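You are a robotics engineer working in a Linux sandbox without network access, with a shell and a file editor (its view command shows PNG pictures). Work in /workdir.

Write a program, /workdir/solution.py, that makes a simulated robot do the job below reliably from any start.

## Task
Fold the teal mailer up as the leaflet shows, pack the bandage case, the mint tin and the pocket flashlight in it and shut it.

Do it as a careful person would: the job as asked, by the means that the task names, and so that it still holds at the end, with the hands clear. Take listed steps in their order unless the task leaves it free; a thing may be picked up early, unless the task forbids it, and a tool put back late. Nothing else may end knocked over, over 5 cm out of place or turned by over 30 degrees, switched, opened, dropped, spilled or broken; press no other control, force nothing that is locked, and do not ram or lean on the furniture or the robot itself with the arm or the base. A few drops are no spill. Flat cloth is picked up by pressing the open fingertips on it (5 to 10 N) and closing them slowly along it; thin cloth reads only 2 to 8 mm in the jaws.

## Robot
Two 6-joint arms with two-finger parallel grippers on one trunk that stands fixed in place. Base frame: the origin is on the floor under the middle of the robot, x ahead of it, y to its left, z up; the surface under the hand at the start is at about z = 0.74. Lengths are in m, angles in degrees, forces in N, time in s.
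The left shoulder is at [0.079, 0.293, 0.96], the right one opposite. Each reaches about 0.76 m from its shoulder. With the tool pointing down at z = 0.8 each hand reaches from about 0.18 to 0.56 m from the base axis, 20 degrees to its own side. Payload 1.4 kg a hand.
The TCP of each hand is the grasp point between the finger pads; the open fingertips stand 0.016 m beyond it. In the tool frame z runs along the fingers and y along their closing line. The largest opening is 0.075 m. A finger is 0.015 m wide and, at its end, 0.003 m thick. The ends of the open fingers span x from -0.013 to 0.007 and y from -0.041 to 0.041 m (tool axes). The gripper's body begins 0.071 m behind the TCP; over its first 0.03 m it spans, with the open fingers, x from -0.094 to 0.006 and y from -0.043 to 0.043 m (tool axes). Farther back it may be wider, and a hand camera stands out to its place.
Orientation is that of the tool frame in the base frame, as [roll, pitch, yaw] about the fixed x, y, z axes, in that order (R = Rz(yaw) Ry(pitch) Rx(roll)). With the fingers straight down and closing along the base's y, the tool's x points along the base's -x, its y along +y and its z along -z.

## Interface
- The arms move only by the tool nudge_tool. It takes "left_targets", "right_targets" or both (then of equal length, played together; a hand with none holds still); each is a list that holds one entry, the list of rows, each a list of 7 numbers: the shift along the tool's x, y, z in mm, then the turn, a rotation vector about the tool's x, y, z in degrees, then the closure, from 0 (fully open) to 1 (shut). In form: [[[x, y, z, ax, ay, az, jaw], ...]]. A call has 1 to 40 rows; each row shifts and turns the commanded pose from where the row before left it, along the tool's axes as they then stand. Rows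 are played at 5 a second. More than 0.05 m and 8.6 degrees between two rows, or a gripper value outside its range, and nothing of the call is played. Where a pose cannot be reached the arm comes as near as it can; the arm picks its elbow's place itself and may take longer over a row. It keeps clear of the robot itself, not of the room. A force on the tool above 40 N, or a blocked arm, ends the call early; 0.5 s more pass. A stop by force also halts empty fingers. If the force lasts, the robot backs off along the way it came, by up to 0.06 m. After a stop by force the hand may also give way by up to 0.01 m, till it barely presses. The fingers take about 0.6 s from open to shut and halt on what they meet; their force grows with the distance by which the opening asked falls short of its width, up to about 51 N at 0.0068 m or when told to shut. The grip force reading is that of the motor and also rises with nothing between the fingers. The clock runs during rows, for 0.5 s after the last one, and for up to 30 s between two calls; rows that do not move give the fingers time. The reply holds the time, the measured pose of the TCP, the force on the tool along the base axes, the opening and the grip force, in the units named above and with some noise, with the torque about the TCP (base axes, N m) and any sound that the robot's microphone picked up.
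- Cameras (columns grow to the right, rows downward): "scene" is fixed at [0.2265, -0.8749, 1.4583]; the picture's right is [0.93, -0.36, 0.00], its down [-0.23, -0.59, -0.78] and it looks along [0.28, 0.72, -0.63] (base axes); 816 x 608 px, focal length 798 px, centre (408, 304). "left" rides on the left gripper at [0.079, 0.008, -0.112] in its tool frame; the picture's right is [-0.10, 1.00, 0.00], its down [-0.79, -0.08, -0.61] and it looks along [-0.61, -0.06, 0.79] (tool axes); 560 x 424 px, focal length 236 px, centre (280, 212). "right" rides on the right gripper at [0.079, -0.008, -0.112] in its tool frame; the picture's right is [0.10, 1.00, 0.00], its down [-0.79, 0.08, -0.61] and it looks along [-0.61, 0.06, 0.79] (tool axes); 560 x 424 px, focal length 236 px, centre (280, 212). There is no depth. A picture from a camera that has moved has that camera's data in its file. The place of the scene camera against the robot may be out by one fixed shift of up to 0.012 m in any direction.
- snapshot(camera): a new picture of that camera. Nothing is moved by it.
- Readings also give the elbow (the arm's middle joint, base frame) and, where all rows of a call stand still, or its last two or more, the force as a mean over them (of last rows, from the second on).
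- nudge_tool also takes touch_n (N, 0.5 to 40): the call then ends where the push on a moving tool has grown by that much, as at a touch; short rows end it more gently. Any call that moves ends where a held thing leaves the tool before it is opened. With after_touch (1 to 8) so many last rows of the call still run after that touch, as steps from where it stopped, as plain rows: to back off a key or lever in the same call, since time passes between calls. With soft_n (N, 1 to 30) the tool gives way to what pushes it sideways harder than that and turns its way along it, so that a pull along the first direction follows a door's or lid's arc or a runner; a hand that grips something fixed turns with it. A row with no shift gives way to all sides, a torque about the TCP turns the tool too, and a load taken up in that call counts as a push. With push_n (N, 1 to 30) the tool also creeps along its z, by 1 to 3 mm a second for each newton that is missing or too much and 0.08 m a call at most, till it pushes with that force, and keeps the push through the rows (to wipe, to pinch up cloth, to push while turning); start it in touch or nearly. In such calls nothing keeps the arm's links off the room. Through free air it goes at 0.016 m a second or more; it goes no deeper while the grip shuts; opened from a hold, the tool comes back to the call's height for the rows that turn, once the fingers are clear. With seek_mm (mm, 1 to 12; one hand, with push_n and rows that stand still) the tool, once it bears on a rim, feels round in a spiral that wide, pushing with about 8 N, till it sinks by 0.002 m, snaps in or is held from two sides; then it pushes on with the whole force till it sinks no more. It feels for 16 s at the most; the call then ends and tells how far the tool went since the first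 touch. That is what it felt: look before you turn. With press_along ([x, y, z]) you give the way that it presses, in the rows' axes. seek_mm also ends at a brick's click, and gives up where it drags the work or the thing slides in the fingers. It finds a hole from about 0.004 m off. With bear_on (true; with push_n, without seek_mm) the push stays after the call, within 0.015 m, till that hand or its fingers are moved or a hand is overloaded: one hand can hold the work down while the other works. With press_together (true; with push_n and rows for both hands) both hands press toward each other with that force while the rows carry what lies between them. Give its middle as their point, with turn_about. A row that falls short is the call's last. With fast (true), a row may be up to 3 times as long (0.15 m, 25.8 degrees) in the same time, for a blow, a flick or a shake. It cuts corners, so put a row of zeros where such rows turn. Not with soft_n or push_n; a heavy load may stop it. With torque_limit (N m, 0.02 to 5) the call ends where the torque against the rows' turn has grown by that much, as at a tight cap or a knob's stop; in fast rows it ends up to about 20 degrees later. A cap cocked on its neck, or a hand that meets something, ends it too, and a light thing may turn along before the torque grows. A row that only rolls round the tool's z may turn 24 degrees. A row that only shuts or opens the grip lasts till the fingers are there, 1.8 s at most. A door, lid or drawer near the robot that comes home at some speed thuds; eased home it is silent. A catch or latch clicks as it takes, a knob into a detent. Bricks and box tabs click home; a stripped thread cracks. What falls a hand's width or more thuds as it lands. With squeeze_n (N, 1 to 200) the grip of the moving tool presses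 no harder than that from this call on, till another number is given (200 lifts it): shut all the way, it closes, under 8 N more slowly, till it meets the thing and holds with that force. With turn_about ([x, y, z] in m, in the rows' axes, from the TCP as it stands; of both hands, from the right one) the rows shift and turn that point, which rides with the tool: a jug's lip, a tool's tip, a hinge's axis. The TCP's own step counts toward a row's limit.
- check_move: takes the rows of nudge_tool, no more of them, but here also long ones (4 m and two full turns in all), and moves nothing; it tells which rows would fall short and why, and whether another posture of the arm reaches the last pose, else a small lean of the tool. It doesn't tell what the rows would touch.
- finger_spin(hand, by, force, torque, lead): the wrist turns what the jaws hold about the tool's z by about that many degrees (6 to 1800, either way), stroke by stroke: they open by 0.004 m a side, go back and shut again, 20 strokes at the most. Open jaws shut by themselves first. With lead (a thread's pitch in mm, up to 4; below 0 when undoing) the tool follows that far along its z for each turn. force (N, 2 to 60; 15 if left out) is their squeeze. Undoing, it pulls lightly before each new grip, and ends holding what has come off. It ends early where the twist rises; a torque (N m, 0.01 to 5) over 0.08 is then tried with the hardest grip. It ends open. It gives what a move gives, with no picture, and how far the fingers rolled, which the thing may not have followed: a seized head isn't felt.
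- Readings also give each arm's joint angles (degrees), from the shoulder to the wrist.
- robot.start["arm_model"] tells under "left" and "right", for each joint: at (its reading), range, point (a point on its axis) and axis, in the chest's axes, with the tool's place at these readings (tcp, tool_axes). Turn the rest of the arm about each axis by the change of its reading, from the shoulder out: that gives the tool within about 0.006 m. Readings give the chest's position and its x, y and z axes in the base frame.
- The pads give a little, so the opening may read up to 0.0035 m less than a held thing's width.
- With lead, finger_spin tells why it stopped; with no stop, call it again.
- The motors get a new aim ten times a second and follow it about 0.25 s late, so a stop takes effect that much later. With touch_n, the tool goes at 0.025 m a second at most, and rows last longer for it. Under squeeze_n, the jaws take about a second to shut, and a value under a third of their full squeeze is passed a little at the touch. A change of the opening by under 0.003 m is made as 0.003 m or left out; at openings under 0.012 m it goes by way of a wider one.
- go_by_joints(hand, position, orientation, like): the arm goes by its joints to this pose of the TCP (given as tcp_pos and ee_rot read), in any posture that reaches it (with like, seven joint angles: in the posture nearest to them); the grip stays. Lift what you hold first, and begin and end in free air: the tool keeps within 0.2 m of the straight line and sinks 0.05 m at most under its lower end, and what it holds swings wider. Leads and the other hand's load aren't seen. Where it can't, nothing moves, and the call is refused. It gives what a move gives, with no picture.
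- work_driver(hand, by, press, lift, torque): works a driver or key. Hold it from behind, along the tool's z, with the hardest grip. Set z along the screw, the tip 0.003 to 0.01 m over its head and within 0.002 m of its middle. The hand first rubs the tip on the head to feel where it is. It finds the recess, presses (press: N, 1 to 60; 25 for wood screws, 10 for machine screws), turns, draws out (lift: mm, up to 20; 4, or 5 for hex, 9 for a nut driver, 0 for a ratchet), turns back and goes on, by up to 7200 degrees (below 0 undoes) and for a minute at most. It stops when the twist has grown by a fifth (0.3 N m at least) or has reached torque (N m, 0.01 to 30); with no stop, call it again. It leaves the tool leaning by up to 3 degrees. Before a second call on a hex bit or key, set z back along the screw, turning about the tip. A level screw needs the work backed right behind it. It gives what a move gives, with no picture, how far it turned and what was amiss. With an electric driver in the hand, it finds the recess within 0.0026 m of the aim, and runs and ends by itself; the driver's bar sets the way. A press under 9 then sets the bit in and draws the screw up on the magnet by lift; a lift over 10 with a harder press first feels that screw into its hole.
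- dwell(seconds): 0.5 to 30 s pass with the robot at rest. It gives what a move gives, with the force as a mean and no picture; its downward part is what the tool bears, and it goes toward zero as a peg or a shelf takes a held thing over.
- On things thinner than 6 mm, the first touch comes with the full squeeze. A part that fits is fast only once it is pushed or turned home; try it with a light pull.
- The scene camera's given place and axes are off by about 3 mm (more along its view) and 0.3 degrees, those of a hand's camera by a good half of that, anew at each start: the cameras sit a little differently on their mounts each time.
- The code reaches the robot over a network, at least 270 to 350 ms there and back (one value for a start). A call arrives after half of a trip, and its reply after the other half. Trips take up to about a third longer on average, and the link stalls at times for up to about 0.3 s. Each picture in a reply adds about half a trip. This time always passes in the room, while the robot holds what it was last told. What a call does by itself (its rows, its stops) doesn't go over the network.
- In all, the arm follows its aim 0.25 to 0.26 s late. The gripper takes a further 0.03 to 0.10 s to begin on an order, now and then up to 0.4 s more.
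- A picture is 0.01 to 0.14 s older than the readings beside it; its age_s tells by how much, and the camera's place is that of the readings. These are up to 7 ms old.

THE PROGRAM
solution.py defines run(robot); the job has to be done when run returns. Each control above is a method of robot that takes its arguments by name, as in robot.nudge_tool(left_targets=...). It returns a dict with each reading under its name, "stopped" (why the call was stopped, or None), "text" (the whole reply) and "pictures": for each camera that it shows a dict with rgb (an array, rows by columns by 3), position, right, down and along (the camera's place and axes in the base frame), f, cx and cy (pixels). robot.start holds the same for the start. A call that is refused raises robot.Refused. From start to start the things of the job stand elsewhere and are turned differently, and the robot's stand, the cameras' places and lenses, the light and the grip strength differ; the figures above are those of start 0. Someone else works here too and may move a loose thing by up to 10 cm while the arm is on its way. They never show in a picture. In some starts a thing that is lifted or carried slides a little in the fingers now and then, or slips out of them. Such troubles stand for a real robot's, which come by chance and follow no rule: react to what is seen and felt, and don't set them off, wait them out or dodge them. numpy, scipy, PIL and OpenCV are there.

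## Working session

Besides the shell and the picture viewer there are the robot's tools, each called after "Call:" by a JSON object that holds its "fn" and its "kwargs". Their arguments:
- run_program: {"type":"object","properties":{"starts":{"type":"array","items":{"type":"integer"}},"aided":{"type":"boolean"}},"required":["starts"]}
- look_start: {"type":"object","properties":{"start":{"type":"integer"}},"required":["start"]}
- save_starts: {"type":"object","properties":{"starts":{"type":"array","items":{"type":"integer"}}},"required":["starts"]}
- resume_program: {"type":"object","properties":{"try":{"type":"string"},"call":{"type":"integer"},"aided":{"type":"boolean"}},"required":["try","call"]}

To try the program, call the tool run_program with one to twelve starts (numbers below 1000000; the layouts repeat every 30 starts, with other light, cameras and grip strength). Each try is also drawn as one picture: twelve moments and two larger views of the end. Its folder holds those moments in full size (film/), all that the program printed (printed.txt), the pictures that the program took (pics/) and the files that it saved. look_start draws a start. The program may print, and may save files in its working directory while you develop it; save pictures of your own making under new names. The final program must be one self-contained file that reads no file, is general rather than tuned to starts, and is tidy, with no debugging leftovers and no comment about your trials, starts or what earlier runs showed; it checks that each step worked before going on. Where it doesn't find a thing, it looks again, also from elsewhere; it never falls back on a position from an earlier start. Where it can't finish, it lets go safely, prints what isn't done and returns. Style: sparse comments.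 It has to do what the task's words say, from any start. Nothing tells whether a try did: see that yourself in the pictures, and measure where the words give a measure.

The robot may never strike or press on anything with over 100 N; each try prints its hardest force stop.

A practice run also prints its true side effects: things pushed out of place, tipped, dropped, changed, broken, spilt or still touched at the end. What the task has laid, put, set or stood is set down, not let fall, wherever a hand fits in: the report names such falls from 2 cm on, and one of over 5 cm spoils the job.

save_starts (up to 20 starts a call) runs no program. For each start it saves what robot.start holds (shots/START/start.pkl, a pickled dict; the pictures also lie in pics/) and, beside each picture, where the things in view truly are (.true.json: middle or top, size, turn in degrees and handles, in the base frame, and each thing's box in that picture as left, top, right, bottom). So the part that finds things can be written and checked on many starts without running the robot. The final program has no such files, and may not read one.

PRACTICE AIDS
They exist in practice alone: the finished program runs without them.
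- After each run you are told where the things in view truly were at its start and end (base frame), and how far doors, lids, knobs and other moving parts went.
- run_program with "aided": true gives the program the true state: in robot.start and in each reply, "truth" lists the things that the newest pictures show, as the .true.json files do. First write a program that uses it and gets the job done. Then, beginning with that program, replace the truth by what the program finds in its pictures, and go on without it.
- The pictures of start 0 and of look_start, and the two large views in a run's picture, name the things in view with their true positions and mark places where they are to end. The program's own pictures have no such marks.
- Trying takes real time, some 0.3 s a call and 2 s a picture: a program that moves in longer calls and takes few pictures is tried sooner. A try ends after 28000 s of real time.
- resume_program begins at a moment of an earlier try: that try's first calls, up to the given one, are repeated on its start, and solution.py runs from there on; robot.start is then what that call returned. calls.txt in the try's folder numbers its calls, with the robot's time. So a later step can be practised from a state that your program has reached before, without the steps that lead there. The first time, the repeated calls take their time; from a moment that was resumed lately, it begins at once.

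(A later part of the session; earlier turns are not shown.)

```bash
cd /workdir; cat src/a_geo.py src/c_bot.py
```

```text
import re
import cv2
import numpy as np
from scipy.ndimage import map_coordinates
from scipy.spatial.transform import Rotation
HANDS=('left','right');SIDE={'left':-1,'right':1};OTHER={'left':'right','right':'left'}
TABLE=740.;CARD=2.5
def V(*a): return np.array(a,float)
UP=V(0,0,1);DOWN=np.diag([-1.,1,-1])
def norm(v): return np.linalg.norm(v)
def unit(v): return np.asarray(v,float)/norm(v)
def sind(a): return np.sin(np.radians(a))
def cosd(a): return np.cos(np.radians(a))
def ray(a): return V(cosd(a),sind(a))
def heading(v): return np.degrees(np.arctan2(v[1],v[0]))
def wrap(a,period=360): return (a+period/2)%period-period/2
def rv(v): return cv2.Rodrigues(np.radians(np.asarray(v,float)))[0]
def logR(R): return np.degrees(Rotation.from_matrix(R).as_rotvec())
def Rz(a): return rv([0,0,a])
def posed(points,pose):
    """Points of a thing on the table at pose (x, y, yaw), in the base frame."""
    return np.asarray(points,float)@Rz(pose[2]).T+V(pose[0],pose[1],TABLE)
def grid(*axes): return np.stack(np.meshgrid(*axes,indexing='ij'),-1).reshape(-1,len(axes))
def border(polygon,step):
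    """Points along a closed polygon and its direction at each."""
    points,tangents=[],[];polygon=np.asarray(polygon,float)
    for a,b in zip(polygon,np.roll(polygon,-1,0)):
        n=max(1,round(norm(b-a)/step));points+=[a+(b-a)*(i+.5)/n for i in range(n)];tangents+=[unit(b-a)]*n
    return np.array(points),np.array(tangents)
def rectangle(x,y,z=0): return np.array([(-x,-y,z),(x,-y,z),(x,y,z),(-x,y,z)],float)
class Chain:
    """Kinematics of one arm's six moving joints."""
    MOVING=[0,1,3,4,5,6]
    def __init__(s,model,chest):
        s.at=np.array(model['at'])[s.MOVING];s.range=np.array(model['range'])[s.MOVING]
        s.axes=np.array([unit(model['axis'][i]) for i in s.MOVING]);s.points=np.array(model['point'])[s.MOVING]*1000+chest
        s.p0=np.array(model['tcp'])*1000+chest;s.R0=Rotation.from_matrix(np.array(model['tool_axes']).T).as_matrix()
    def links(s,q):
        R,t,axes,points=np.eye(3),np.zeros(3),[],[]
        for axis,point,turn in zip(s.axes,s.points,q-s.at):
            axes.append(R@axis);points.append(R@point+t);Q=rv(axis*turn);t=t+R@(point-Q@point);R=R@Q
        return R@s.p0+t,R@s.R0,np.array(axes),np.array(points)
    def pose(s,q): return s.links(q)[:2]
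    def jacobian(s,q):
        p,R,axes,points=s.links(q)
        return p,R,np.vstack([np.cross(axes,p-points).T*np.pi/180,axes.T])
    def solve(s,p,R,q):
        """Joint angles near q for a tool pose, and the error that is left."""
        weight=V(1,1,1,3,3,3)
        for _ in range(40):
            p1,R1,J=s.jacobian(q);error=np.r_[p-p1,logR(R@R1.T)]*weight
            if np.abs(error).max()<.02: break
            J=J*weight[:,None];step=np.linalg.solve(J.T@J+.02*np.eye(6),J.T@error);q=q+step*min(1,20/np.abs(step).max())
        return q,norm(error)
    def margin(s,q): return min((q-s.range[:,0]).min(),(s.range[:,1]-q).min())
def arc(x,y,r,a0,a1,n=5): return [tuple(V(x,y)+r*ray(a)) for a in np.linspace(a0,a1,n)]
def blank():
    """Each panel's parent, crease point, outward direction and outline. X is right, Y toward the lid."""
    panels={'base':(None,None,None,[(-103.2,-61.5),(103.2,-61.5),(103.2,61.5),(-103.2,61.5)]),
       'front':('base',(0,-61.5),(0,-1),[(-99.8,-61.5),(-99.8,-132)]+arc(0,-132,10,180,0,7)+[(99.8,-132),(99.8,-61.5)]),
       'back':('base',(0,61.5),(0,1),[(-99.8,61.5),(99.8,61.5),(99.8,132.6),(-99.8,132.6)]),
       'lid':('back',(0,132.6),(0,1),[(-92.2,132.6),(92.2,132.6),(92.2,252),(-92.2,252)]),
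       'tuck':('lid',(0,252),(0,1),[(-88,252),(88,252)]+arc(68,296,20,0,90)+arc(-68,296,20,90,180))}
    ear=[(99.8,64.5),(158,64.5),(158,115),(137,129),(99.8,129)]
    sides={'front ear':('front',[(x,-y) for x,y in np.roll(ear,-1,0)[::-1]]),'back ear':('back',ear),
        'outer':('base',[(103.2,-61.5),(174.3,-61.5),(174.3,61.5),(103.2,61.5)]),
        'top':('outer',[(174.3,-61.5),(181.1,-61.5),(181.1,61.5),(174.3,61.5)]),
        'inner':('top',[(181.1,-58.5),(251,-56),(251,56),(181.1,58.5)]),
        'wing':('lid',[(92.2,135.6),(102.2,136.6),(119.2,144.6),(138.2,162.6),(154.2,185.6),(155.2,222.6),(92.2,243.6)])}
    for hand,side in SIDE.items():
        for name,(parent,outline) in sides.items():
            parent=f'{hand} {parent}' if parent in sides else parent
            panels[f'{hand} {name}']=(parent,(side*outline[0][0],0),(side,0),[(side*x,y) for x,y in outline][::side])
    return {name:(*panel[:3],np.array(panel[3])) for name,panel in panels.items()}
PANELS=blank();CREASES=list(PANELS)[1:]
EDGES={name:border(panel[3],6) for name,panel in PANELS.items()}
def frames(angles):
    """Turn and shift that take each panel from the flat blank to its folded place."""
    out={'base':(np.eye(3),np.zeros(3))}
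    for name in CREASES:
        parent,crease,outward,_=PANELS[name];R,t=out[parent]
        Q=rv(V(outward[1],-outward[0],0)*angles[name]);c=V(*crease,CARD/2);out[name]=R@Q,t+R@(c-Q@c)
    return out
def fold(names,flat,angles):
    out=np.empty_like(flat)
    for name,(R,t) in frames(angles).items(): mine=names==name;out[mine]=flat[mine]@R.T+t
    return out
def card_points(angles,step=24):
    """Points spread over the card and round its panels."""
    out=[]
    for name,(R,t) in frames(angles).items():
        outline=PANELS[name][3];middle=outline.mean(0)
        P=np.vstack([middle+(border(outline,step/k)[0]-middle)*k for k in(.9,.5)])
        out.append(np.c_[P,np.full(len(P),CARD/2)]@R.T+t)
    return np.vstack(out)
STIFFNESS=np.radians([80,80,80,10,10,10.])*1000
FRICTION=V(.28,.65,.55,.35,.42,.38)
SIZES={'left':6,'right':6,'box':3,'scene':6,'left mount':3,'right mount':3,**dict.fromkeys(CREASES,1)}
AT={name:np.arange(end-size,end) for (name,size),end in zip(SIZES.items(),np.cumsum(list(SIZES.values())))}
CAMERAS=('scene',*HANDS)
class Trouble(Exception):
    """A step didn't go as planned."""
class Goal:
    """True pose of the TCP, jaw closure, the force to put on the work and the tool point that puts it."""
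    def __init__(s,p,R,jaw,F=(0,0,0),point=(0,0,16)): s.p=V(*p);s.R=R;s.jaw=jaw;s.F=V(*F);s.point=V(*point)
    def tip(s): return s.p+s.R@s.point
    def toward(s,other,u):
        R=s.R@rv(logR(s.R.T@other.R)*u);point=s.point+(other.point-s.point)*u
        return Goal(s.tip()+(other.tip()-s.tip())*u-R@point,R,s.jaw+(other.jaw-s.jaw)*u,s.F+(other.F-s.F)*u,point)
    def but(s,shift=(0,0,0),jaw=None,F=None): return Goal(s.p+shift,s.R,s.jaw if jaw is None else jaw,s.F if F is None else F,s.point)
    def slack(s): return s.but(F=(0,0,0))
def aim(tip,along,plate,jaw=1,finger=None,F=(0,0,0),depth=16):
    """Goal with the fingers along one direction and their plates toward another; finger picks one of the two tips."""
    z=unit(along);x=unit(z*(plate@z)-plate);R=np.stack([x,np.cross(z,x),z],1)
    point=V(0,0 if finger is None else np.sign(finger@R[:,1])*(1-jaw)*37.5,depth)
    return Goal(tip-R@point,R,jaw,F,point)
class Command:
    """What an arm was last told: pose, joint angles, the way friction acts, a correction, and the goal behind it."""
    def __init__(s,pose,q,drag,trim,goal): s.pose,s.q,s.drag,s.trim,s.goal=pose,q,drag,trim,goal
class Bot:
    """Moves the soft arms to true poses, and tracks joint errors, cameras, box and creases in one Kalman filter."""
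    def __init__(s,robot):
        s.robot=robot;s.last=robot.start;s.clicks=0;s.leaflet=None;s.held={};s.cmd={}
        s.white={name:white_level(picture) for name,picture in robot.start['pictures'].items()}
        s.chain={h:Chain(robot.start['arm_model'][h],V(*s.last['chest position'])*1000) for h in HANDS}
        s.x=np.zeros(sum(SIZES.values()));s.P=np.eye(len(s.x))*.1;s.doubt('scene',(8,8,8,0,0,0))
        for h in HANDS: s.doubt(h,(1,1.5,2,2.5,1.5,2));s.doubt(h+' mount',1.5);s.resync(h,1-s.opening(h)/75)
    def call(s,control,**arguments):
        try: reply=getattr(s.robot,control)(**arguments)
        except s.robot.Refused as error: raise Trouble(str(error)) from error
        if 'left_tcp_pos' in reply: s.last=reply
        s.clicks+=str(reply.get('heard','')).count('click')
        return reply
    def reading(s,h): return V(*s.last[h+'_tcp_pos'])*1000,Rotation.from_euler('xyz',s.last[h+'_ee_rot'],degrees=True).as_matrix()
    def joints(s,h): return s.chain[h].solve(*s.reading(h),V(*s.last[h+'_joint angles'])[Chain.MOVING])[0]
    def true(s,h): return s.chain[h].pose(s.joints(h)+s.x[AT[h]])
    def force(s,h): return V(*s.last.get(h+'_mean force',s.last[h+'_contact_force']))
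    def opening(s,h): return s.last[h+'_opening']*1000
    def goal(s,h): return s.cmd[h].goal
    def lag(s,h): p,R=s.true(h);return s.goal(h).tip()-p-R@s.goal(h).point
    def box(s): return s.x[AT['box']]
    def angle(s,crease): return s.x[AT[crease][0]]
    def angles(s): return dict(zip(CREASES,s.x[-len(CREASES):]))
    def tip_in_box(s,h): return (s.goal(h).tip()-s.lag(h)-posed((0,0,0),s.box()))@Rz(s.box()[2])
    def resync(s,h,jaw): s.cmd[h]=Command(s.reading(h),s.joints(h),np.zeros(6),np.zeros(6),Goal(*s.true(h),jaw))
    def doubt(s,name,sigma,value=None):
        i=AT[name]
        if value is not None: s.x[i]=value;s.P[i,:]=0;s.P[:,i]=0
        s.P[i,i]+=np.square(sigma)
    def at(s,h,point,along=(0,0,-1),plate=(0,1,0),jaw=1,finger=None,F=(0,0,0),depth=16):
        """Goal in the box's frame, written for the right hand and mirrored for the left."""
        M=Rz(s.box()[2])*V(SIDE[h],1,1)
        return aim(posed((0,0,0),s.box())+M@point,M@along,M@plate,jaw,None if finger is None else M@finger,M@F,depth)
    def command(s,h,before,goal):
        """Aim beyond the goal by what the joints give under its force and their friction."""
        chain,offset=s.chain[h],s.x[AT[h]];q=chain.solve(goal.p,goal.R,before.q+offset)[0]-offset
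        drag=np.clip(before.drag+(q-before.q)/.25,-1,1);trim=before.trim*np.exp(-np.abs(q-before.q).max()/15)
        J=chain.jacobian(q+offset)[2];torque=np.degrees(J[:3].T@goal.F)+J[3:].T@np.cross(goal.R@goal.point,goal.F)
        told=q+torque/STIFFNESS+drag*FRICTION+trim
        s.log_limit(h,told,goal)
        return Command(chain.pose(np.clip(told,chain.range[:,0]+1,chain.range[:,1]-1)),q,drag,trim,goal)
    def plan(s,ways,step,turn):
        """One command per row and hand, the hands keeping pace from goal to goal."""
        plans={h:[s.cmd[h]] for h in ways}
        for i in range(max(map(len,ways.values()))):
            legs={h:(plans[h][-1].goal,way[min(i,len(way)-1)]) for h,way in ways.items()}
            n=max(max(norm(b.p-a.p)/step,norm(logR(a.R.T@b.R))/turn,norm(b.F-a.F)/4,abs(b.jaw-a.jaw)*3,1) for a,b in legs.values());n=int(np.ceil(n-1e-6))
            for k in range(n):
                new={h:s.command(h,plans[h][-1],a.toward(b,(k+1)/n)) for h,(a,b) in legs.items()};old={h:plans[h][-1].pose for h in ways}
                shifts={h:(c.pose[0]-old[h][0],logR(old[h][1].T@c.pose[1])) for h,c in new.items()}
                m=int(max(max(norm(d)/48,norm(w)/8.4) for d,w in shifts.values()))+1
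                for h,c in new.items():
                    for u in np.arange(1,m+1)/m: plans[h].append(Command((old[h][0]+shifts[h][0]*u,old[h][1]@rv(shifts[h][1]*u)),c.q,c.drag,c.trim,c.goal))
        return plans
    def move(s,ways,step=30,turn=7,hold=0,**options):
        plans={h:plan+plan[-1:]*hold for h,plan in s.plan(ways,step,turn).items()}
        def row(a,b):
            (p0,R0),(p1,R1)=a.pose,b.pose
            return np.r_[R0.T@(p1-p0),logR(R0.T@R1),np.clip(b.goal.jaw,0,1)].round(5).tolist()
        for first in range(0,max(map(len,plans.values()))-1,40):
            parts={h:plan[first:first+41] for h,plan in plans.items()}
            reply=s.call('nudge_tool',**{h+'_targets':[list(map(row,part,part[1:]))] for h,part in parts.items()},**options)
            short={h:int(re.search(r'row (\d+)',str(v)).group(1)) for h in ways for k,v in reply.items() if k.startswith(h+' hand out of reach')}
            for h,part in parts.items():
                s.cmd[h]=part[min(short.values(),default=-1)]
                if reply['stopped'] or h in short: s.resync(h,part[0].goal.jaw if reply['stopped'] else s.goal(h).jaw)
                s.doubt(h,.05+.25*np.minimum(np.abs(s.cmd[h].q-part[0].q)/10,1))
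            if reply['stopped'] or short: raise Trouble(reply['stopped'] or 'a pose is out of reach')
    def settle(s,h,tolerance=1.,tries=2):
        for _ in range(tries):
            if norm(s.lag(h))<=tolerance: return
            c=s.cmd[h];error=c.q-s.joints(h);c.trim=c.trim+np.clip(error,-1,1)*.7;c.drag=np.clip(c.drag+error/1.2,-1,1)
            s.move({h:[c.goal]})
    def view(s,name):
        view=View(name,s.call('snapshot',camera=name)['pictures'][name],s.white[name])
        if name in HANDS:
            view.q=s.joints(name);p,R=s.chain[name].pose(view.q);view.p0=R.T@(view.p0-p);view.R0=R.T@view.R0
        view.R,view.p=s.camera(view,s.x);return view
    def camera(s,view,x):
        error=x[AT[view.name]]
        if view.name=='scene': return rv(error[3:])@view.R0,view.p0+error[:3]
        p,R=s.chain[view.name].pose(view.q+error);return R@view.R0,p+R@(view.p0+x[AT[view.name+' mount']])
    def from_box(s,view,x):
        R,p=s.camera(view,x);B=Rz(x[AT['box']][2]);return B.T@R,B.T@(p-posed((0,0,0),x[AT['box']]))
    def match(s,view,x,radius):
        """Distances in pixels from the expected silhouette to the edges seen, and how they change with the state."""
        def angles(x): return dict(zip(CREASES,x[-len(CREASES):]))
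        names,flat,pixels,normals=outline(view,s.from_box(view,x),angles(x));offsets,found=find_edges(view,pixels,normals,radius)
        names,flat,normals,pixels=names[found],flat[found],normals[found],(pixels+offsets[:,None]*normals)[found];X=fold(names,flat,angles(x))
        def errors(y,X): return ((view.project(X,s.from_box(view,y))[0]-pixels)*normals).sum(1)
        error=errors(x,X);J=np.zeros((len(error),len(x)))
        for name in('box',view.name,view.name+' mount',*CREASES):
            for i in AT.get(name,()):
                y=x.copy();y[i]+=.02;J[:,i]=(errors(y,fold(names,flat,angles(y)) if name in CREASES else X)-error)/.02
        return error,J
    def refine(s,views,radii=(16,10,6,4,3,3)):
        x=s.x.copy();prior=np.linalg.inv(s.P)
        for radius in radii:
            error,J=map(np.concatenate,zip(*(s.match(view,x,radius) for view in views)));dx=0*x
            for scale in(radius/2,radius/4,radius/5):
                weight=1/(1+((error+J@dx)/scale)**2)**2/max(1.2,radius/2.5)**2
                H=J.T@(J*weight[:,None])+prior;dx=-np.linalg.solve(H,J.T@(weight*error)+prior@(x-s.x))
            x+=dx
        s.x,s.P=x,np.linalg.inv(H)
        for view in views: view.R,view.p=s.camera(view,x)
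    def card_evidence(s,view):
        """Evidence for card at half size, without the leaflet's teal drawings."""
        evidence=cv2.resize(view.evidence('card')[1:-1,1:-1],(round(view.w/2),round(view.h/2)),interpolation=cv2.INTER_AREA)
        if s.leaflet is not None:
            pixels,depth=view.project(posed(on_leaflet(np.linspace(20,420,9),np.linspace(0,300,7)),s.leaflet))
            if (depth>60).sum()>2: cv2.fillConvexPoly(evidence,cv2.convexHull(np.int32(pixels[depth>60]/2)),0)
        return evidence
    def stray(s,views):
        """Share of the teal in the views that lies off the expected card."""
        seen=off=0
        for view in views:
            teal=s.card_evidence(view)>.7;mask=silhouette(view,s.from_box(view,s.x),s.angles(),.5)[0]
            seen+=teal.sum();off+=(teal&(cv2.dilate(mask,np.ones((5,5),np.uint8))==0)).sum()
        return off/(seen+200)
    def scan(s,views,crease):
        """Try all angles of a crease, and take another than the expected one where the views speak for it."""
        seen=[(view,s.from_box(view,s.x),s.card_evidence(view)) for view in views];now=s.angle(crease)
        def score(a): return sum((silhouette(view,pose,{**s.angles(),crease:a},.5)[0]*e).sum()/200 for view,pose,e in seen)
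        best=max(np.arange(-40 if 'ear' in crease or crease=='lid' else 0,125,5),key=lambda a:score(a)-abs(a-now)/60)
        if abs(best-now)>8 and score(best)-score(now)>.4: s.log('  scan',crease,now,best,score(best)-score(now));s.doubt(crease,5,best)
    def search(s,views,span=(120,120,30),step=(12,12,5)):
        pose,scores=seek(views,'card',weighted(card_points(s.angles(),40)),s.box(),span,step,pull=.0005)
        s.doubt('box',(8,8,3),pose);return scores
    def look(s,*cameras,creases=()):
        """Update the filter from new pictures. Where they don't fit it, search for the box and the named creases."""
        views=[s.view(name) for name in cameras];before=s.x.copy(),s.P.copy();s.refine(views);stray=s.stray(views)
        if stray>.012:
            first=s.x,s.P;s.x,s.P=before;s.search(views)
            for crease in creases: s.scan(views,crease)
            s.refine(views);s.log('  searched',stray,s.stray(views),s.box())
            if s.stray(views)>.7*stray: s.x,s.P=first
        for view in views: view.R,view.p=s.camera(view,s.x)
        known=s.angles()
        for crease in creases: s.scan(views,crease)
        if known!=s.angles(): s.refine(views)
        s.show(views)
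        return views
```

```bash
cd /workdir; cat src/d_fold.py
```

```text
def lean(forward=0,inward=0):
    """Direction of the fingers, tipped toward the lid and toward the box's middle."""
    return unit([-np.tan(np.radians(inward)),np.tan(np.radians(forward)),-1])
def turned(a): return V(-sind(a),cosd(a),0)
def swung(a): return V(-sind(a),cosd(a))
def lid_corner(a): return V(61.5,72.3)+119.4*swung(a)
class Flap:
    """A flat panel as one finger raises it, in the plane square to its crease."""
    def __init__(s,bot,h,crease,outward,length,plate,skew,stiffness):
        s.bot,s.h,s.length,s.plate,s.skew,s.stiffness=bot,h,length,plate,V(*skew),stiffness
        s.crease,s.outward=V(*crease,0),V(*outward,0)
    def at(s,r,z,F=(0,0),tilt=.22,jaw=0,swing=0):
        return s.bot.at(s.h,s.crease+s.outward*r+UP*z,s.skew-UP-s.outward*tilt,turned(s.plate+swing),jaw,s.outward,s.outward*F[0]+UP*F[1])
    def finger(s):
        d=s.bot.tip_in_box(s.h)*V(SIDE[s.h],1,1)-s.crease;d=V(d@s.outward,d[2]);return norm(d),heading(d)
class Folder(Bot):
    """The folds. Each is written for the right hand, in the box's frame."""
    def park(s,*hands):
        ways={}
        for h in hands or HANDS:
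            rest=Goal((330,s.box()[1]-230*SIDE[h],TABLE+180),Rz(20*SIDE[h])@DOWN,1);now=s.goal(h).slack()
            ways[h]=[now.but(UP*max(0,TABLE+130-now.p[2])),rest.but(jaw=now.jaw),rest]
        s.move(ways,step=45)
    def hold(s,h,x,y,force,plate=20,forward=5,inward=25):
        def over(z,F=0): return s.at(h,(x,y,CARD+z),lean(forward,inward),turned(plate),F=-F*UP)
        s.held[h]=over(0,force);s.move({h:[over(88),over(10),over(0),s.held[h]]})
    def release(s,h,up=90):
        now=s.goal(h).slack();s.held.pop(h,None);return [now,now.but(UP*up)]
    def work(s,h,way,**options):
        """One hand works while the other, pressing the card down, takes up half of its sideways push."""
        held=s.held[OTHER[h]];working,holding=[],[]
        for goal in way:
            F=goal.F*V(1,1,0);line=unit((held.tip()-goal.tip())*V(1,1,0))
            if F@line>.75*norm(F)>0: F=F+.7*(line*(F@F)/(F@line)-F)
            working.append(goal.but(F=F+goal.F*UP));holding.append(held.but(F=held.F*UP-F/2))
        s.move({h:working,OTHER[h]:holding},**options)
    def follow(s,h,way,gain=.15,tolerance=7,**options):
        """Along a way on which the card resists, making up for the lag as it shows."""
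        extra=np.zeros(3)
        for i in range(0,len(way),2):
            part=way[i:i+2]
            for _ in range(3):
                s.work(h,[goal.but(F=goal.F+extra) for goal in part],hold=1,**options);lag=s.lag(h);part=part[-1:]
                s.log('  follow',s.tip_in_box(h),lag@Rz(s.box()[2]),s.opening(h),s.ang())
                extra=extra*.8+gain*lag;extra*=min(1,4/(norm(extra)+1e-9))
                if norm(lag)<tolerance: break
    def lift(s,flap,top=65):
        """Press a finger pad against the panel's edge and take it up by friction."""
        h,L,P=flap.h,flap.length,flap.at;push=4.5+1.3*flap.stiffness
        def on_edge(a): return P(*(ray(a)*(L-2)-V(0,1)),ray(a+90)*(flap.stiffness+.5)*min(a/12,1)-ray(a)*push*np.interp(a,(15,50),(1,.45)))
        s.move({h:[P(L+8,80)]},step=45)
        for _ in range(4):
            s.move({h:[P(L+8,12)]});s.glance(h);s.move({h:[P(L+7,5)]});s.settle(h,2.5)
            s.work(h,[P(L+7,0),P(L+7,0,(0,-5)),P(L+7,0,(0,-5)),P(L,0,(-push,-5))],step=4,hold=2);r,a=flap.finger();s.log('  push',V(r-L,a),s.ang())
            if r>L-14:
                s.work(h,[P(L,0,(-push,-2))]+[on_edge(a) for a in(0,2,4,6,9,12,16,21,27,34,42,50,58,66,74,82) if a<=top+1],step=50,hold=1);r,a=flap.finger();s.log('  lift',V(r-L,a),s.ang())
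            raised=r>L-14 and top/2<a<top+24;clear=ray(a*.45)*L+V(10,12)
            s.work(h,[s.goal(h).slack(),P(*clear) if raised else P(L+12,12)]+[P(clear[0],L+70)]*bool(raised and top>70));s.doubt('box',(3,3,1.5))
            if raised: return
        raise Trouble('a panel could not be lifted')
    def sweep(s,flap,swing=0):
        """Reach under a raised panel and lay it over flat, so that it springs back to upright."""
        h,L,P,k=flap.h,flap.length,flap.at,flap.stiffness;r=L-19;angles=(108,126,144,162,180)
        def under(u): return P((L-14)*(1-u),6+(r-6)*u,V(.1*u-1.6,(1-u)*.7*(u>0))*k,.45,.45)
        def over(a,f=1): return P(*(ray(a)*r+V(0,(a-90)/45*CARD)),ray(a+90)*f*k*(1.1+a/250),.45-(a-90)/300,.45,swing*min(1,(a-90)/45))
        s.move({h:[P(L+10,L*.6,tilt=.45,jaw=.45),P(L+8,6,tilt=.45,jaw=.45)]})
        s.work(h,[under(u) for u in(0,.25,.5,.75,1)]+[over(a) for a in angles]+[over(180,1+2.2/k)],step=15,hold=2);s.log('  flat',V(*flap.finger()),s.ang())
        s.work(h,[over(a,(a-90)/120) for a in angles[-2::-1]]+[P(0,r,tilt=.45,jaw=.45),P(20,L+25,tilt=.45,jaw=.45)],step=25);s.doubt('box',(3,3,1.5))
    def fold_front(s):
        flap=Flap(s,'right',(35,-61.5),(0,-1),70.5,90,(-.3,0,0),3.5)
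        s.hold('left',0,37,20,plate=55,inward=36,forward=-12)
        if s.angle('front')<22: s.lift(flap)
        s.sweep(flap,25);s.move({'left':s.release('left')});s.doubt('front',5,84)
        for h in HANDS: s.doubt(h+' front ear',8,-36)
    def fold_back_ear(s,h):
        flap=Flap(s,h,(99.8,92),(1,0),58.2,0,(0,.15,0),1.2);s.hold(OTHER[h],45,35,15)
        if s.angle(h+' back ear')<22: s.lift(flap)
        s.sweep(flap);s.move({OTHER[h]:s.release(OTHER[h])});s.doubt(h+' back ear',5,92)
    def fold_front_ear(s,h):
        """Pinch the standing ear and roll the wrist until it lies against the front wall."""
        ear=h+' front ear';s.hold(OTHER[h],45,10,12,inward=28)
        def P(b,v=50,jaw=1):
            a=s.angle('front');up,inward=V(0,-cosd(a),sind(a)),V(0,sind(a),cosd(a))
            def along(b): return V(cosd(b),0,0)+inward*sind(b)
            return s.at(h,V(99.8,-61.5,CARD/2)+up*v+along(b)*37,-up,along(max(b,10)),jaw)
        s.move({h:[P(s.angle(ear),130,.3),P(s.angle(ear),90,.3)]},step=45);s.glance(h,ear);b=s.angle(ear);first=max(b,8)
        s.move({h:[P(b,85,.3),P(b,52,.3),P((b+first-8)/2,50,.6),P(first,50,.7),P(first)]},hold=2,squeeze_n=200);s.log('  pinched',s.opening(h),s.ang())
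        s.move({h:[P(b) for b in np.arange(176,first,-8)[::-1]]},turn=8.2,hold=1);s.log('  swept',s.opening(h),s.ang())
        s.move({h:[P(b) for b in range(160,87,-8)]+[P(88,jaw=.7),P(88,110,.7)]},turn=8.2)
        s.move({OTHER[h]:s.release(OTHER[h])});s.doubt(ear,5,90);s.doubt('front',3);s.doubt('box',(3,3,1.5))
    def curl_side(s,h):
        """Lift the side strip by its end, which bends its three creases the right way."""
        s.hold(OTHER[h],10,5,15);s.lift(Flap(s,h,(177,5),(1,0),74,0,(0,.2,0),1.9),82)
        s.move({OTHER[h]:s.release(OTHER[h])});s.doubt(h+' top',12,25);s.doubt(h+' inner',8,15);s.doubt(h+' outer',3)
    def on_ear(s,h,wall,lag,ear,jaw=1,out=0,F=(0,0,0)):
        """The fingers on both faces of a back ear, with the tool's tilt lag degrees behind the back wall's."""
        v=V(0,cosd(wall),sind(wall));u=V(cosd(ear),0,0)+V(0,-sind(wall),cosd(wall))*sind(ear);d=u*cosd(lag)+v*sind(lag)
        return s.at(h,V(99.8,61.5,CARD/2)+v*np.interp(lag,(0,50),(34,37))+u*np.interp(lag,(0,50),(27,35))+d*out,-d,v,jaw,F=F)
    def take_ear(s,h,lag):
        def P(jaw,out=0,lag=lag): return s.on_ear(h,s.angle('back'),lag,s.angle(h+' back ear'),jaw,out)
        near=P(.42,65,lag-6);s.move({h:[near.but(V(-20,0,50)),near]},step=40);s.glance(h)
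        s.move({h:[P(.42,35),P(.42)]});s.settle(h);s.move({h:[P(1)]},hold=3,squeeze_n=200);s.log('  pinch',s.lag(h),s.opening(h),s.ang())
    def leave_ear(s,h):
        now=s.goal(h).slack();s.held.pop(h,None)
        s.move({h:[now,now.but(jaw=.55),now.but(jaw=.55),now.but(-60*now.R[:,2],.55)]});s.doubt(h+' back ear',2)
    def swing_back(s,h,lag,top,ear):
        walls,ears=np.linspace(s.angle('back'),top,7),np.interp(range(7),(0,3),(s.angle(h+' back ear'),ear))
        s.move({h:[s.on_ear(h,wall,lag,e,F=-3*UP) for wall,e in zip(walls,ears)]},hold=1,turn=5);s.log('  swung',s.lag(h),s.ang())
        s.x[AT['box'][:2]]-=s.lag(h)[:2];s.doubt('box',(3,3,2));s.doubt('back',3,top);s.doubt(h+' back ear',3,ear)
    def raise_back(s):
        """The hands take turns at the back ears; the left one ends holding the wall upright."""
        s.take_ear('left',-7);s.swing_back('left',-7,50,76)
        s.take_ear('right',45);s.leave_ear('left');s.swing_back('right',45,94,s.angle('right back ear'))
        s.take_ear('left',50);s.leave_ear('right')
        s.held['left']=s.on_ear('left',85,50,s.angle('left back ear'),F=-9*UP);s.move({'left':[s.held['left']]},hold=1)
        s.doubt('box',(5,5,3));s.doubt('back',3,87)
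    def roll_way(s,h):
        """One finger raises the side strip and leads its end over the ears and down inside; the other backs the wall."""
        a0,bend0=s.angle(h+' outer'),s.angle(h+' top')+s.angle(h+' inner')
        def P(p,tilt,gap,F=(0,0)): return s.at(h,(p[0],18,p[1]),(-sind(tilt)*cosd(40),sind(40),-cosd(tilt)*cosd(40)),(0,1,0),1-gap/75,(-1,0,0),(F[0],0,F[1]))
        def between(p,q,F): return P(p,-heading(q-p),norm(q-p),F)
        def face(a,bend,r): return V(103.2,CARD/2)+76*ray(a)+r*ray(a+bend)-3*ray(a+bend+90)
        edge,low=face(a0,bend0,74),face(a0,62,30)
        way=[P((200,150),20,10),P(edge+(25,60),35,8),P(edge+(22,10),45,8),P((max(edge[0],low[0])+10,low[1]),45,8)]
        for u in np.linspace(0,1,9):
            a,bend=a0+(90-a0)*u,62+8*u;p,F=face(a,bend,30+6*u),ray(a+bend+75)*(2+1.5*u)
            way.append(P(p,45,8+50*min(1,1.5*u),F) if u<1 else between(p,V(105,60),F))
        for a,r,z in((178,38,57),(195,42,48),(210,45,40),(225,46,33),(240,46,29),(255,46,27)):
            way.append(between(V(99,73+3*(a<200))+ray(a)*r-ray(a+90)*3,V(104.5,z),(-3,-3.5*(a<245))))
        return way
    def roll_side(s,h):
        s.move({h:[s.goal(h).but(UP*50)]+s.roll_way(h)[:2]},step=40);s.glance(h);way=s.roll_way(h)
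        s.move({h:way[2:4]},step=20);s.work(h,way[4:],step=12,hold=1);s.log('  in',s.lag(h),s.opening(h),s.ang())
    def seat(s,h):
        """Pinch the rolled wall and press it down with the palm until both tabs click."""
        def P(z,gap,F=0): return s.at(h,(100,-36,z),lean(40),(0,1,0),1-gap/75,F=-F*UP,depth=-71)
        s.clicks=0;F=14;s.move({h:[P(92,0)]},hold=3,squeeze_n=9);s.move({h:[P(79,0,F)]},hold=3)
        for push,gap in((22,0),(28,0),(28,16),(32,16),(32,16),(32,0),(34,0),(34,0)):
            if s.clicks>=2: break
            F+=push-s.force(h)[2];s.move({h:[P(79,gap,F)]},hold=4,squeeze_n=6);s.log('  seat',gap,s.tip_in_box(h),s.opening(h),s.force(h),s.ang())
        if s.clicks<2: raise Trouble('the tabs did not click')
        s.held[h]=P(76,0,10);s.move({h:[s.held[h]]},squeeze_n=25);s.doubt('front',1.5,87)
        for crease in('outer','top','inner','front ear','back ear'): s.doubt(f'{h} {crease}',1,90)
    def leave_wall(s,h):
        now=s.goal(h).slack();s.held.pop(h,None);free=now.but(jaw=.55)
        return [now,now,free,free,free.but(Rz(s.box()[2])@V(0,-.15,1)*(TABLE+125-free.p[2]))]
    def close_sides(s):
        s.raise_back();s.check('raised');s.roll_side('right');s.seat('right');s.leave_ear('left');s.check('right');s.roll_side('left');s.seat('left')
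        s.move({h:[s.goal(h).but(jaw=.55)]*2+[goal.but(jaw=.55) for goal in s.leave_wall(h)[2:]] for h in HANDS})
        s.doubt('back',1,89.5);s.doubt('front',1,89.5);s.doubt('box',(4,4,2))
    def on_wall(s,h,jaw=1,up=0,F=(0,0,0)): return s.at(h,(100,-27,56+up),lean(42),(0,1,0),jaw,F=F)
    def take_wall(s,h):
        s.move({h:[s.on_wall(h,.5,110),s.on_wall(h,.5,60)]},step=45);s.glance(h)
        s.move({h:[s.on_wall(h,.5,35),s.on_wall(h,.5)]});s.settle(h,2.5);s.move({h:[s.on_wall(h)]},hold=2,squeeze_n=40);s.log('  wall',s.opening(h),s.lag(h),s.ang())
        if not 5<s.opening(h)<16: raise Trouble('missed the side wall')
    def carry(s,h,target):
        """Slide the box by the wall that the hand holds."""
        start=s.box();shift=V(*target)-start;pull=V(*shift[:2],0)@Rz(start[2]);pull*=V(SIDE[h],1,1)*2/(norm(pull)+5);way=[]
        for u in np.linspace(0,1,5): s.x[AT['box']]=start+shift*u;way.append(s.on_wall(h,F=pull*(u<1)))
        s.move({h:way},step=20,turn=4,hold=1);s.doubt('box',(6,6,3));s.look('scene',h)
    def lid_angle(s): return s.angle('lid')+s.angle('back')-90
    def wing_way(s,h):
        """A level hand pushes the wing round and pinches it flat against the lid."""
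        Y=61.5-53*sind(s.lid_angle())
        def P(x,y,gap,F=(0,0),z=125): return s.at(h,(x,y,z),(-cosd(20),0,-sind(20)),UP,1-gap/75,(0,-1,0),(*F,0))
        def behind(b):
            normal,load,ahead=ray(90-b),min(1,b/15),max(0,cosd(b));p=V(92.2,Y-9*load*ahead)+45*ray(-b)+normal*(1.3+3*ahead)
            return P(*p,np.interp(b,(0,60),(12,55)) if b<110 else Y+np.interp(b,(110,140),(8,1.3))-p[1],-normal*V(3,3*(b<100))*load)
        come=[P(180,Y+22,12,z=180),P(155,Y+22,12),P(137,Y+16,12),behind(0)]
        leave=[behind(150),behind(135),P(72,Y-45,56),P(150,Y-45,56),P(175,Y-45,56,z=190)]
        return come,[behind(b) for b in range(15,166,15)]+[P(48,Y-3.7,0)],leave
    def fold_wing(s,h):
        g=OTHER[h];s.take_wall(g);s.carry(g,WING_POSE[h])
        s.held[g]=s.on_wall(g,F=-10*UP);s.move({g:[s.held[g]]})
        s.move({h:[s.goal(h).but(UP*30),s.wing_way(h)[0][0]]},step=45);s.glance(h);come,push,leave=s.wing_way(h)
        s.move({h:come[1:]});s.follow(h,push[:8],step=15)
        s.work(h,push[8:],hold=3,step=15,squeeze_n=30);s.log('  flat',s.opening(h),s.ang());s.work(h,leave);s.doubt(h+' wing',4,92);s.doubt('lid',4)
        s.park(h);s.carry(g,LID_POSE);s.move({g:s.leave_wall(g)})
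    def press_rim(s,h):
        def P(z,F=0,slant=8): return s.at(h,(98,22,74+z),lean(5,31),turned(-8),F=F*lean(0,slant))
        s.move({h:[P(60).but(Rz(s.box()[2])@V(30*SIDE[h],0,0)),P(25)]},step=45);s.glance(h);s.move({h:[P(8)]});s.settle(h,1.5,3)
        s.held[h]=P(0,17);s.move({h:[P(0),P(-1,3,25),P(0,7,20),s.held[h]]},step=5,hold=1);s.log('  rim',s.tip_in_box(h),s.force(h),s.ang())
        if s.tip_in_box(h)[2]<58: raise Trouble('slipped off the rim')
    def crease_tuck(s,h):
        def P(lid,tuck,jaw=1,out=0,tilt=None):
            along=swung(lid+tuck if tilt is None else tilt)
            return s.at(h,(30,*(lid_corner(lid)+45*swung(lid+tuck)+out*along)),(0,*-along),(-1,0,0),jaw)
        def near(out): return P(s.lid_angle(),s.angle('tuck'),.3,out,max(30,s.lid_angle()+s.angle('tuck')))
        s.move({h:[s.goal(h).but(UP*40),near(50).but(Rz(s.box()[2])@V(130*SIDE[h],-60,0)),near(50)]},step=45);s.glance(h,'lid','tuck')
        s.move({h:[near(25),near(0)]});s.settle(h,2.5)
        lid,tuck=s.lid_angle(),s.angle('tuck');bend=max(0,30-lid-tuck);start=V(lid+.4*bend,tuck+.6*bend)
        s.move({h:[P(*start,.75),P(*start)]},hold=3,squeeze_n=200);s.log('  pinch',s.opening(h),s.ang())
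        s.move({h:[P(*a) for a in np.linspace(start,(-18,112),9)]},hold=1,turn=6);s.log('  swung',s.opening(h),s.ang())
        s.move({h:[P(-8,88),P(0,60),P(0,60,.6),P(0,60,.6),P(0,60,.6,40)]});s.doubt('tuck',6,60);s.doubt('lid',5,0)
    def lid_way(s,h):
        """One finger bends the tuck under while the other brings the lid down, then presses it home."""
        lid0,tuck0=s.lid_angle(),s.angle('tuck');lid1=max(lid0+8,21)
        def on_tuck(lid,tuck,off=0): return lid_corner(lid)+41*swung(lid+tuck)+(CARD/2+off)*swung(lid+tuck-90)
        def on_lid(lid,off=0): return lid_corner(lid)-22*swung(lid)+(CARD/2+off)*swung(lid-90)
        def P(p,tilt,gap,F=(0,0),finger=-1): return s.at(h,(20,*p),lean(tilt),(-1,0,0),1-gap/75,(0,finger,0),(0,*F))
        def both(lid,tuck):
            tilt,p,normal=max(30,lid-8),on_tuck(lid,tuck),swung(lid-90)
            gap=(lid_corner(lid)-p)@ray(tilt)+CARD if tilt>lid else (on_lid(lid)-p)@normal/(ray(tilt)@normal)
            return P(p,tilt,gap,2*swung(lid+90)-4*swung(lid))
        come=[P(on_tuck(lid0,tuck0,off),30,70) for off in(45,8)]
        bend=[P(on_tuck(lid0+(lid1-lid0)*u,tuck0+(116-tuck0)*u,1),30,70,-4.5*min(1,2*u)*unit(swung(lid0)+swung(lid1+tuck0-90+u*40))) for u in np.arange(1,7)/6]
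        ride=[both(lid,116) for lid in np.linspace(lid1,53,6)]+[both(60,114),both(66,110)]
        home=[P(on_lid(lid),tilt,gap,F*swung(lid+90),1) for lid,tilt,gap,F in((66,42,42,2.5),(67,28,48,3),(72,26,66,4),(80,26,72,5),(90,26,72,7),(90,26,72,11))]
        return come,bend,ride,home,[P(on_lid(90,off),26,72,finger=1) for off in(0,80)]
    def shut_lid(s,h):
        s.move({h:[s.goal(h).but(UP*30),s.lid_way(h)[0][0]]},step=45);s.glance(h,'lid','tuck');come,bend,ride,home,leave=s.lid_way(h)
        s.move({h:come});s.follow(h,bend,step=12);s.follow(h,ride,step=12,tolerance=9,gain=.1)
        for i in(0,2,4): s.work(h,home[i:i+2],step=12,hold=2);s.log('  home',s.tip_in_box(h),s.force(h),s.ang())
        s.move({h:leave,OTHER[h]:s.release(OTHER[h],60)});s.doubt('lid',2,90);s.doubt('tuck',1,90)
    def glance(s,h,*creases):
        before=s.box();s.look('scene',h,creases=creases)
        if s.held and norm((s.box()-before)*V(1,1,2))>30: raise Trouble('the box has moved')
WING_POSE={'left':(430,0,-88),'right':(415,10,-108)};LID_POSE=(430,0,-90)
```

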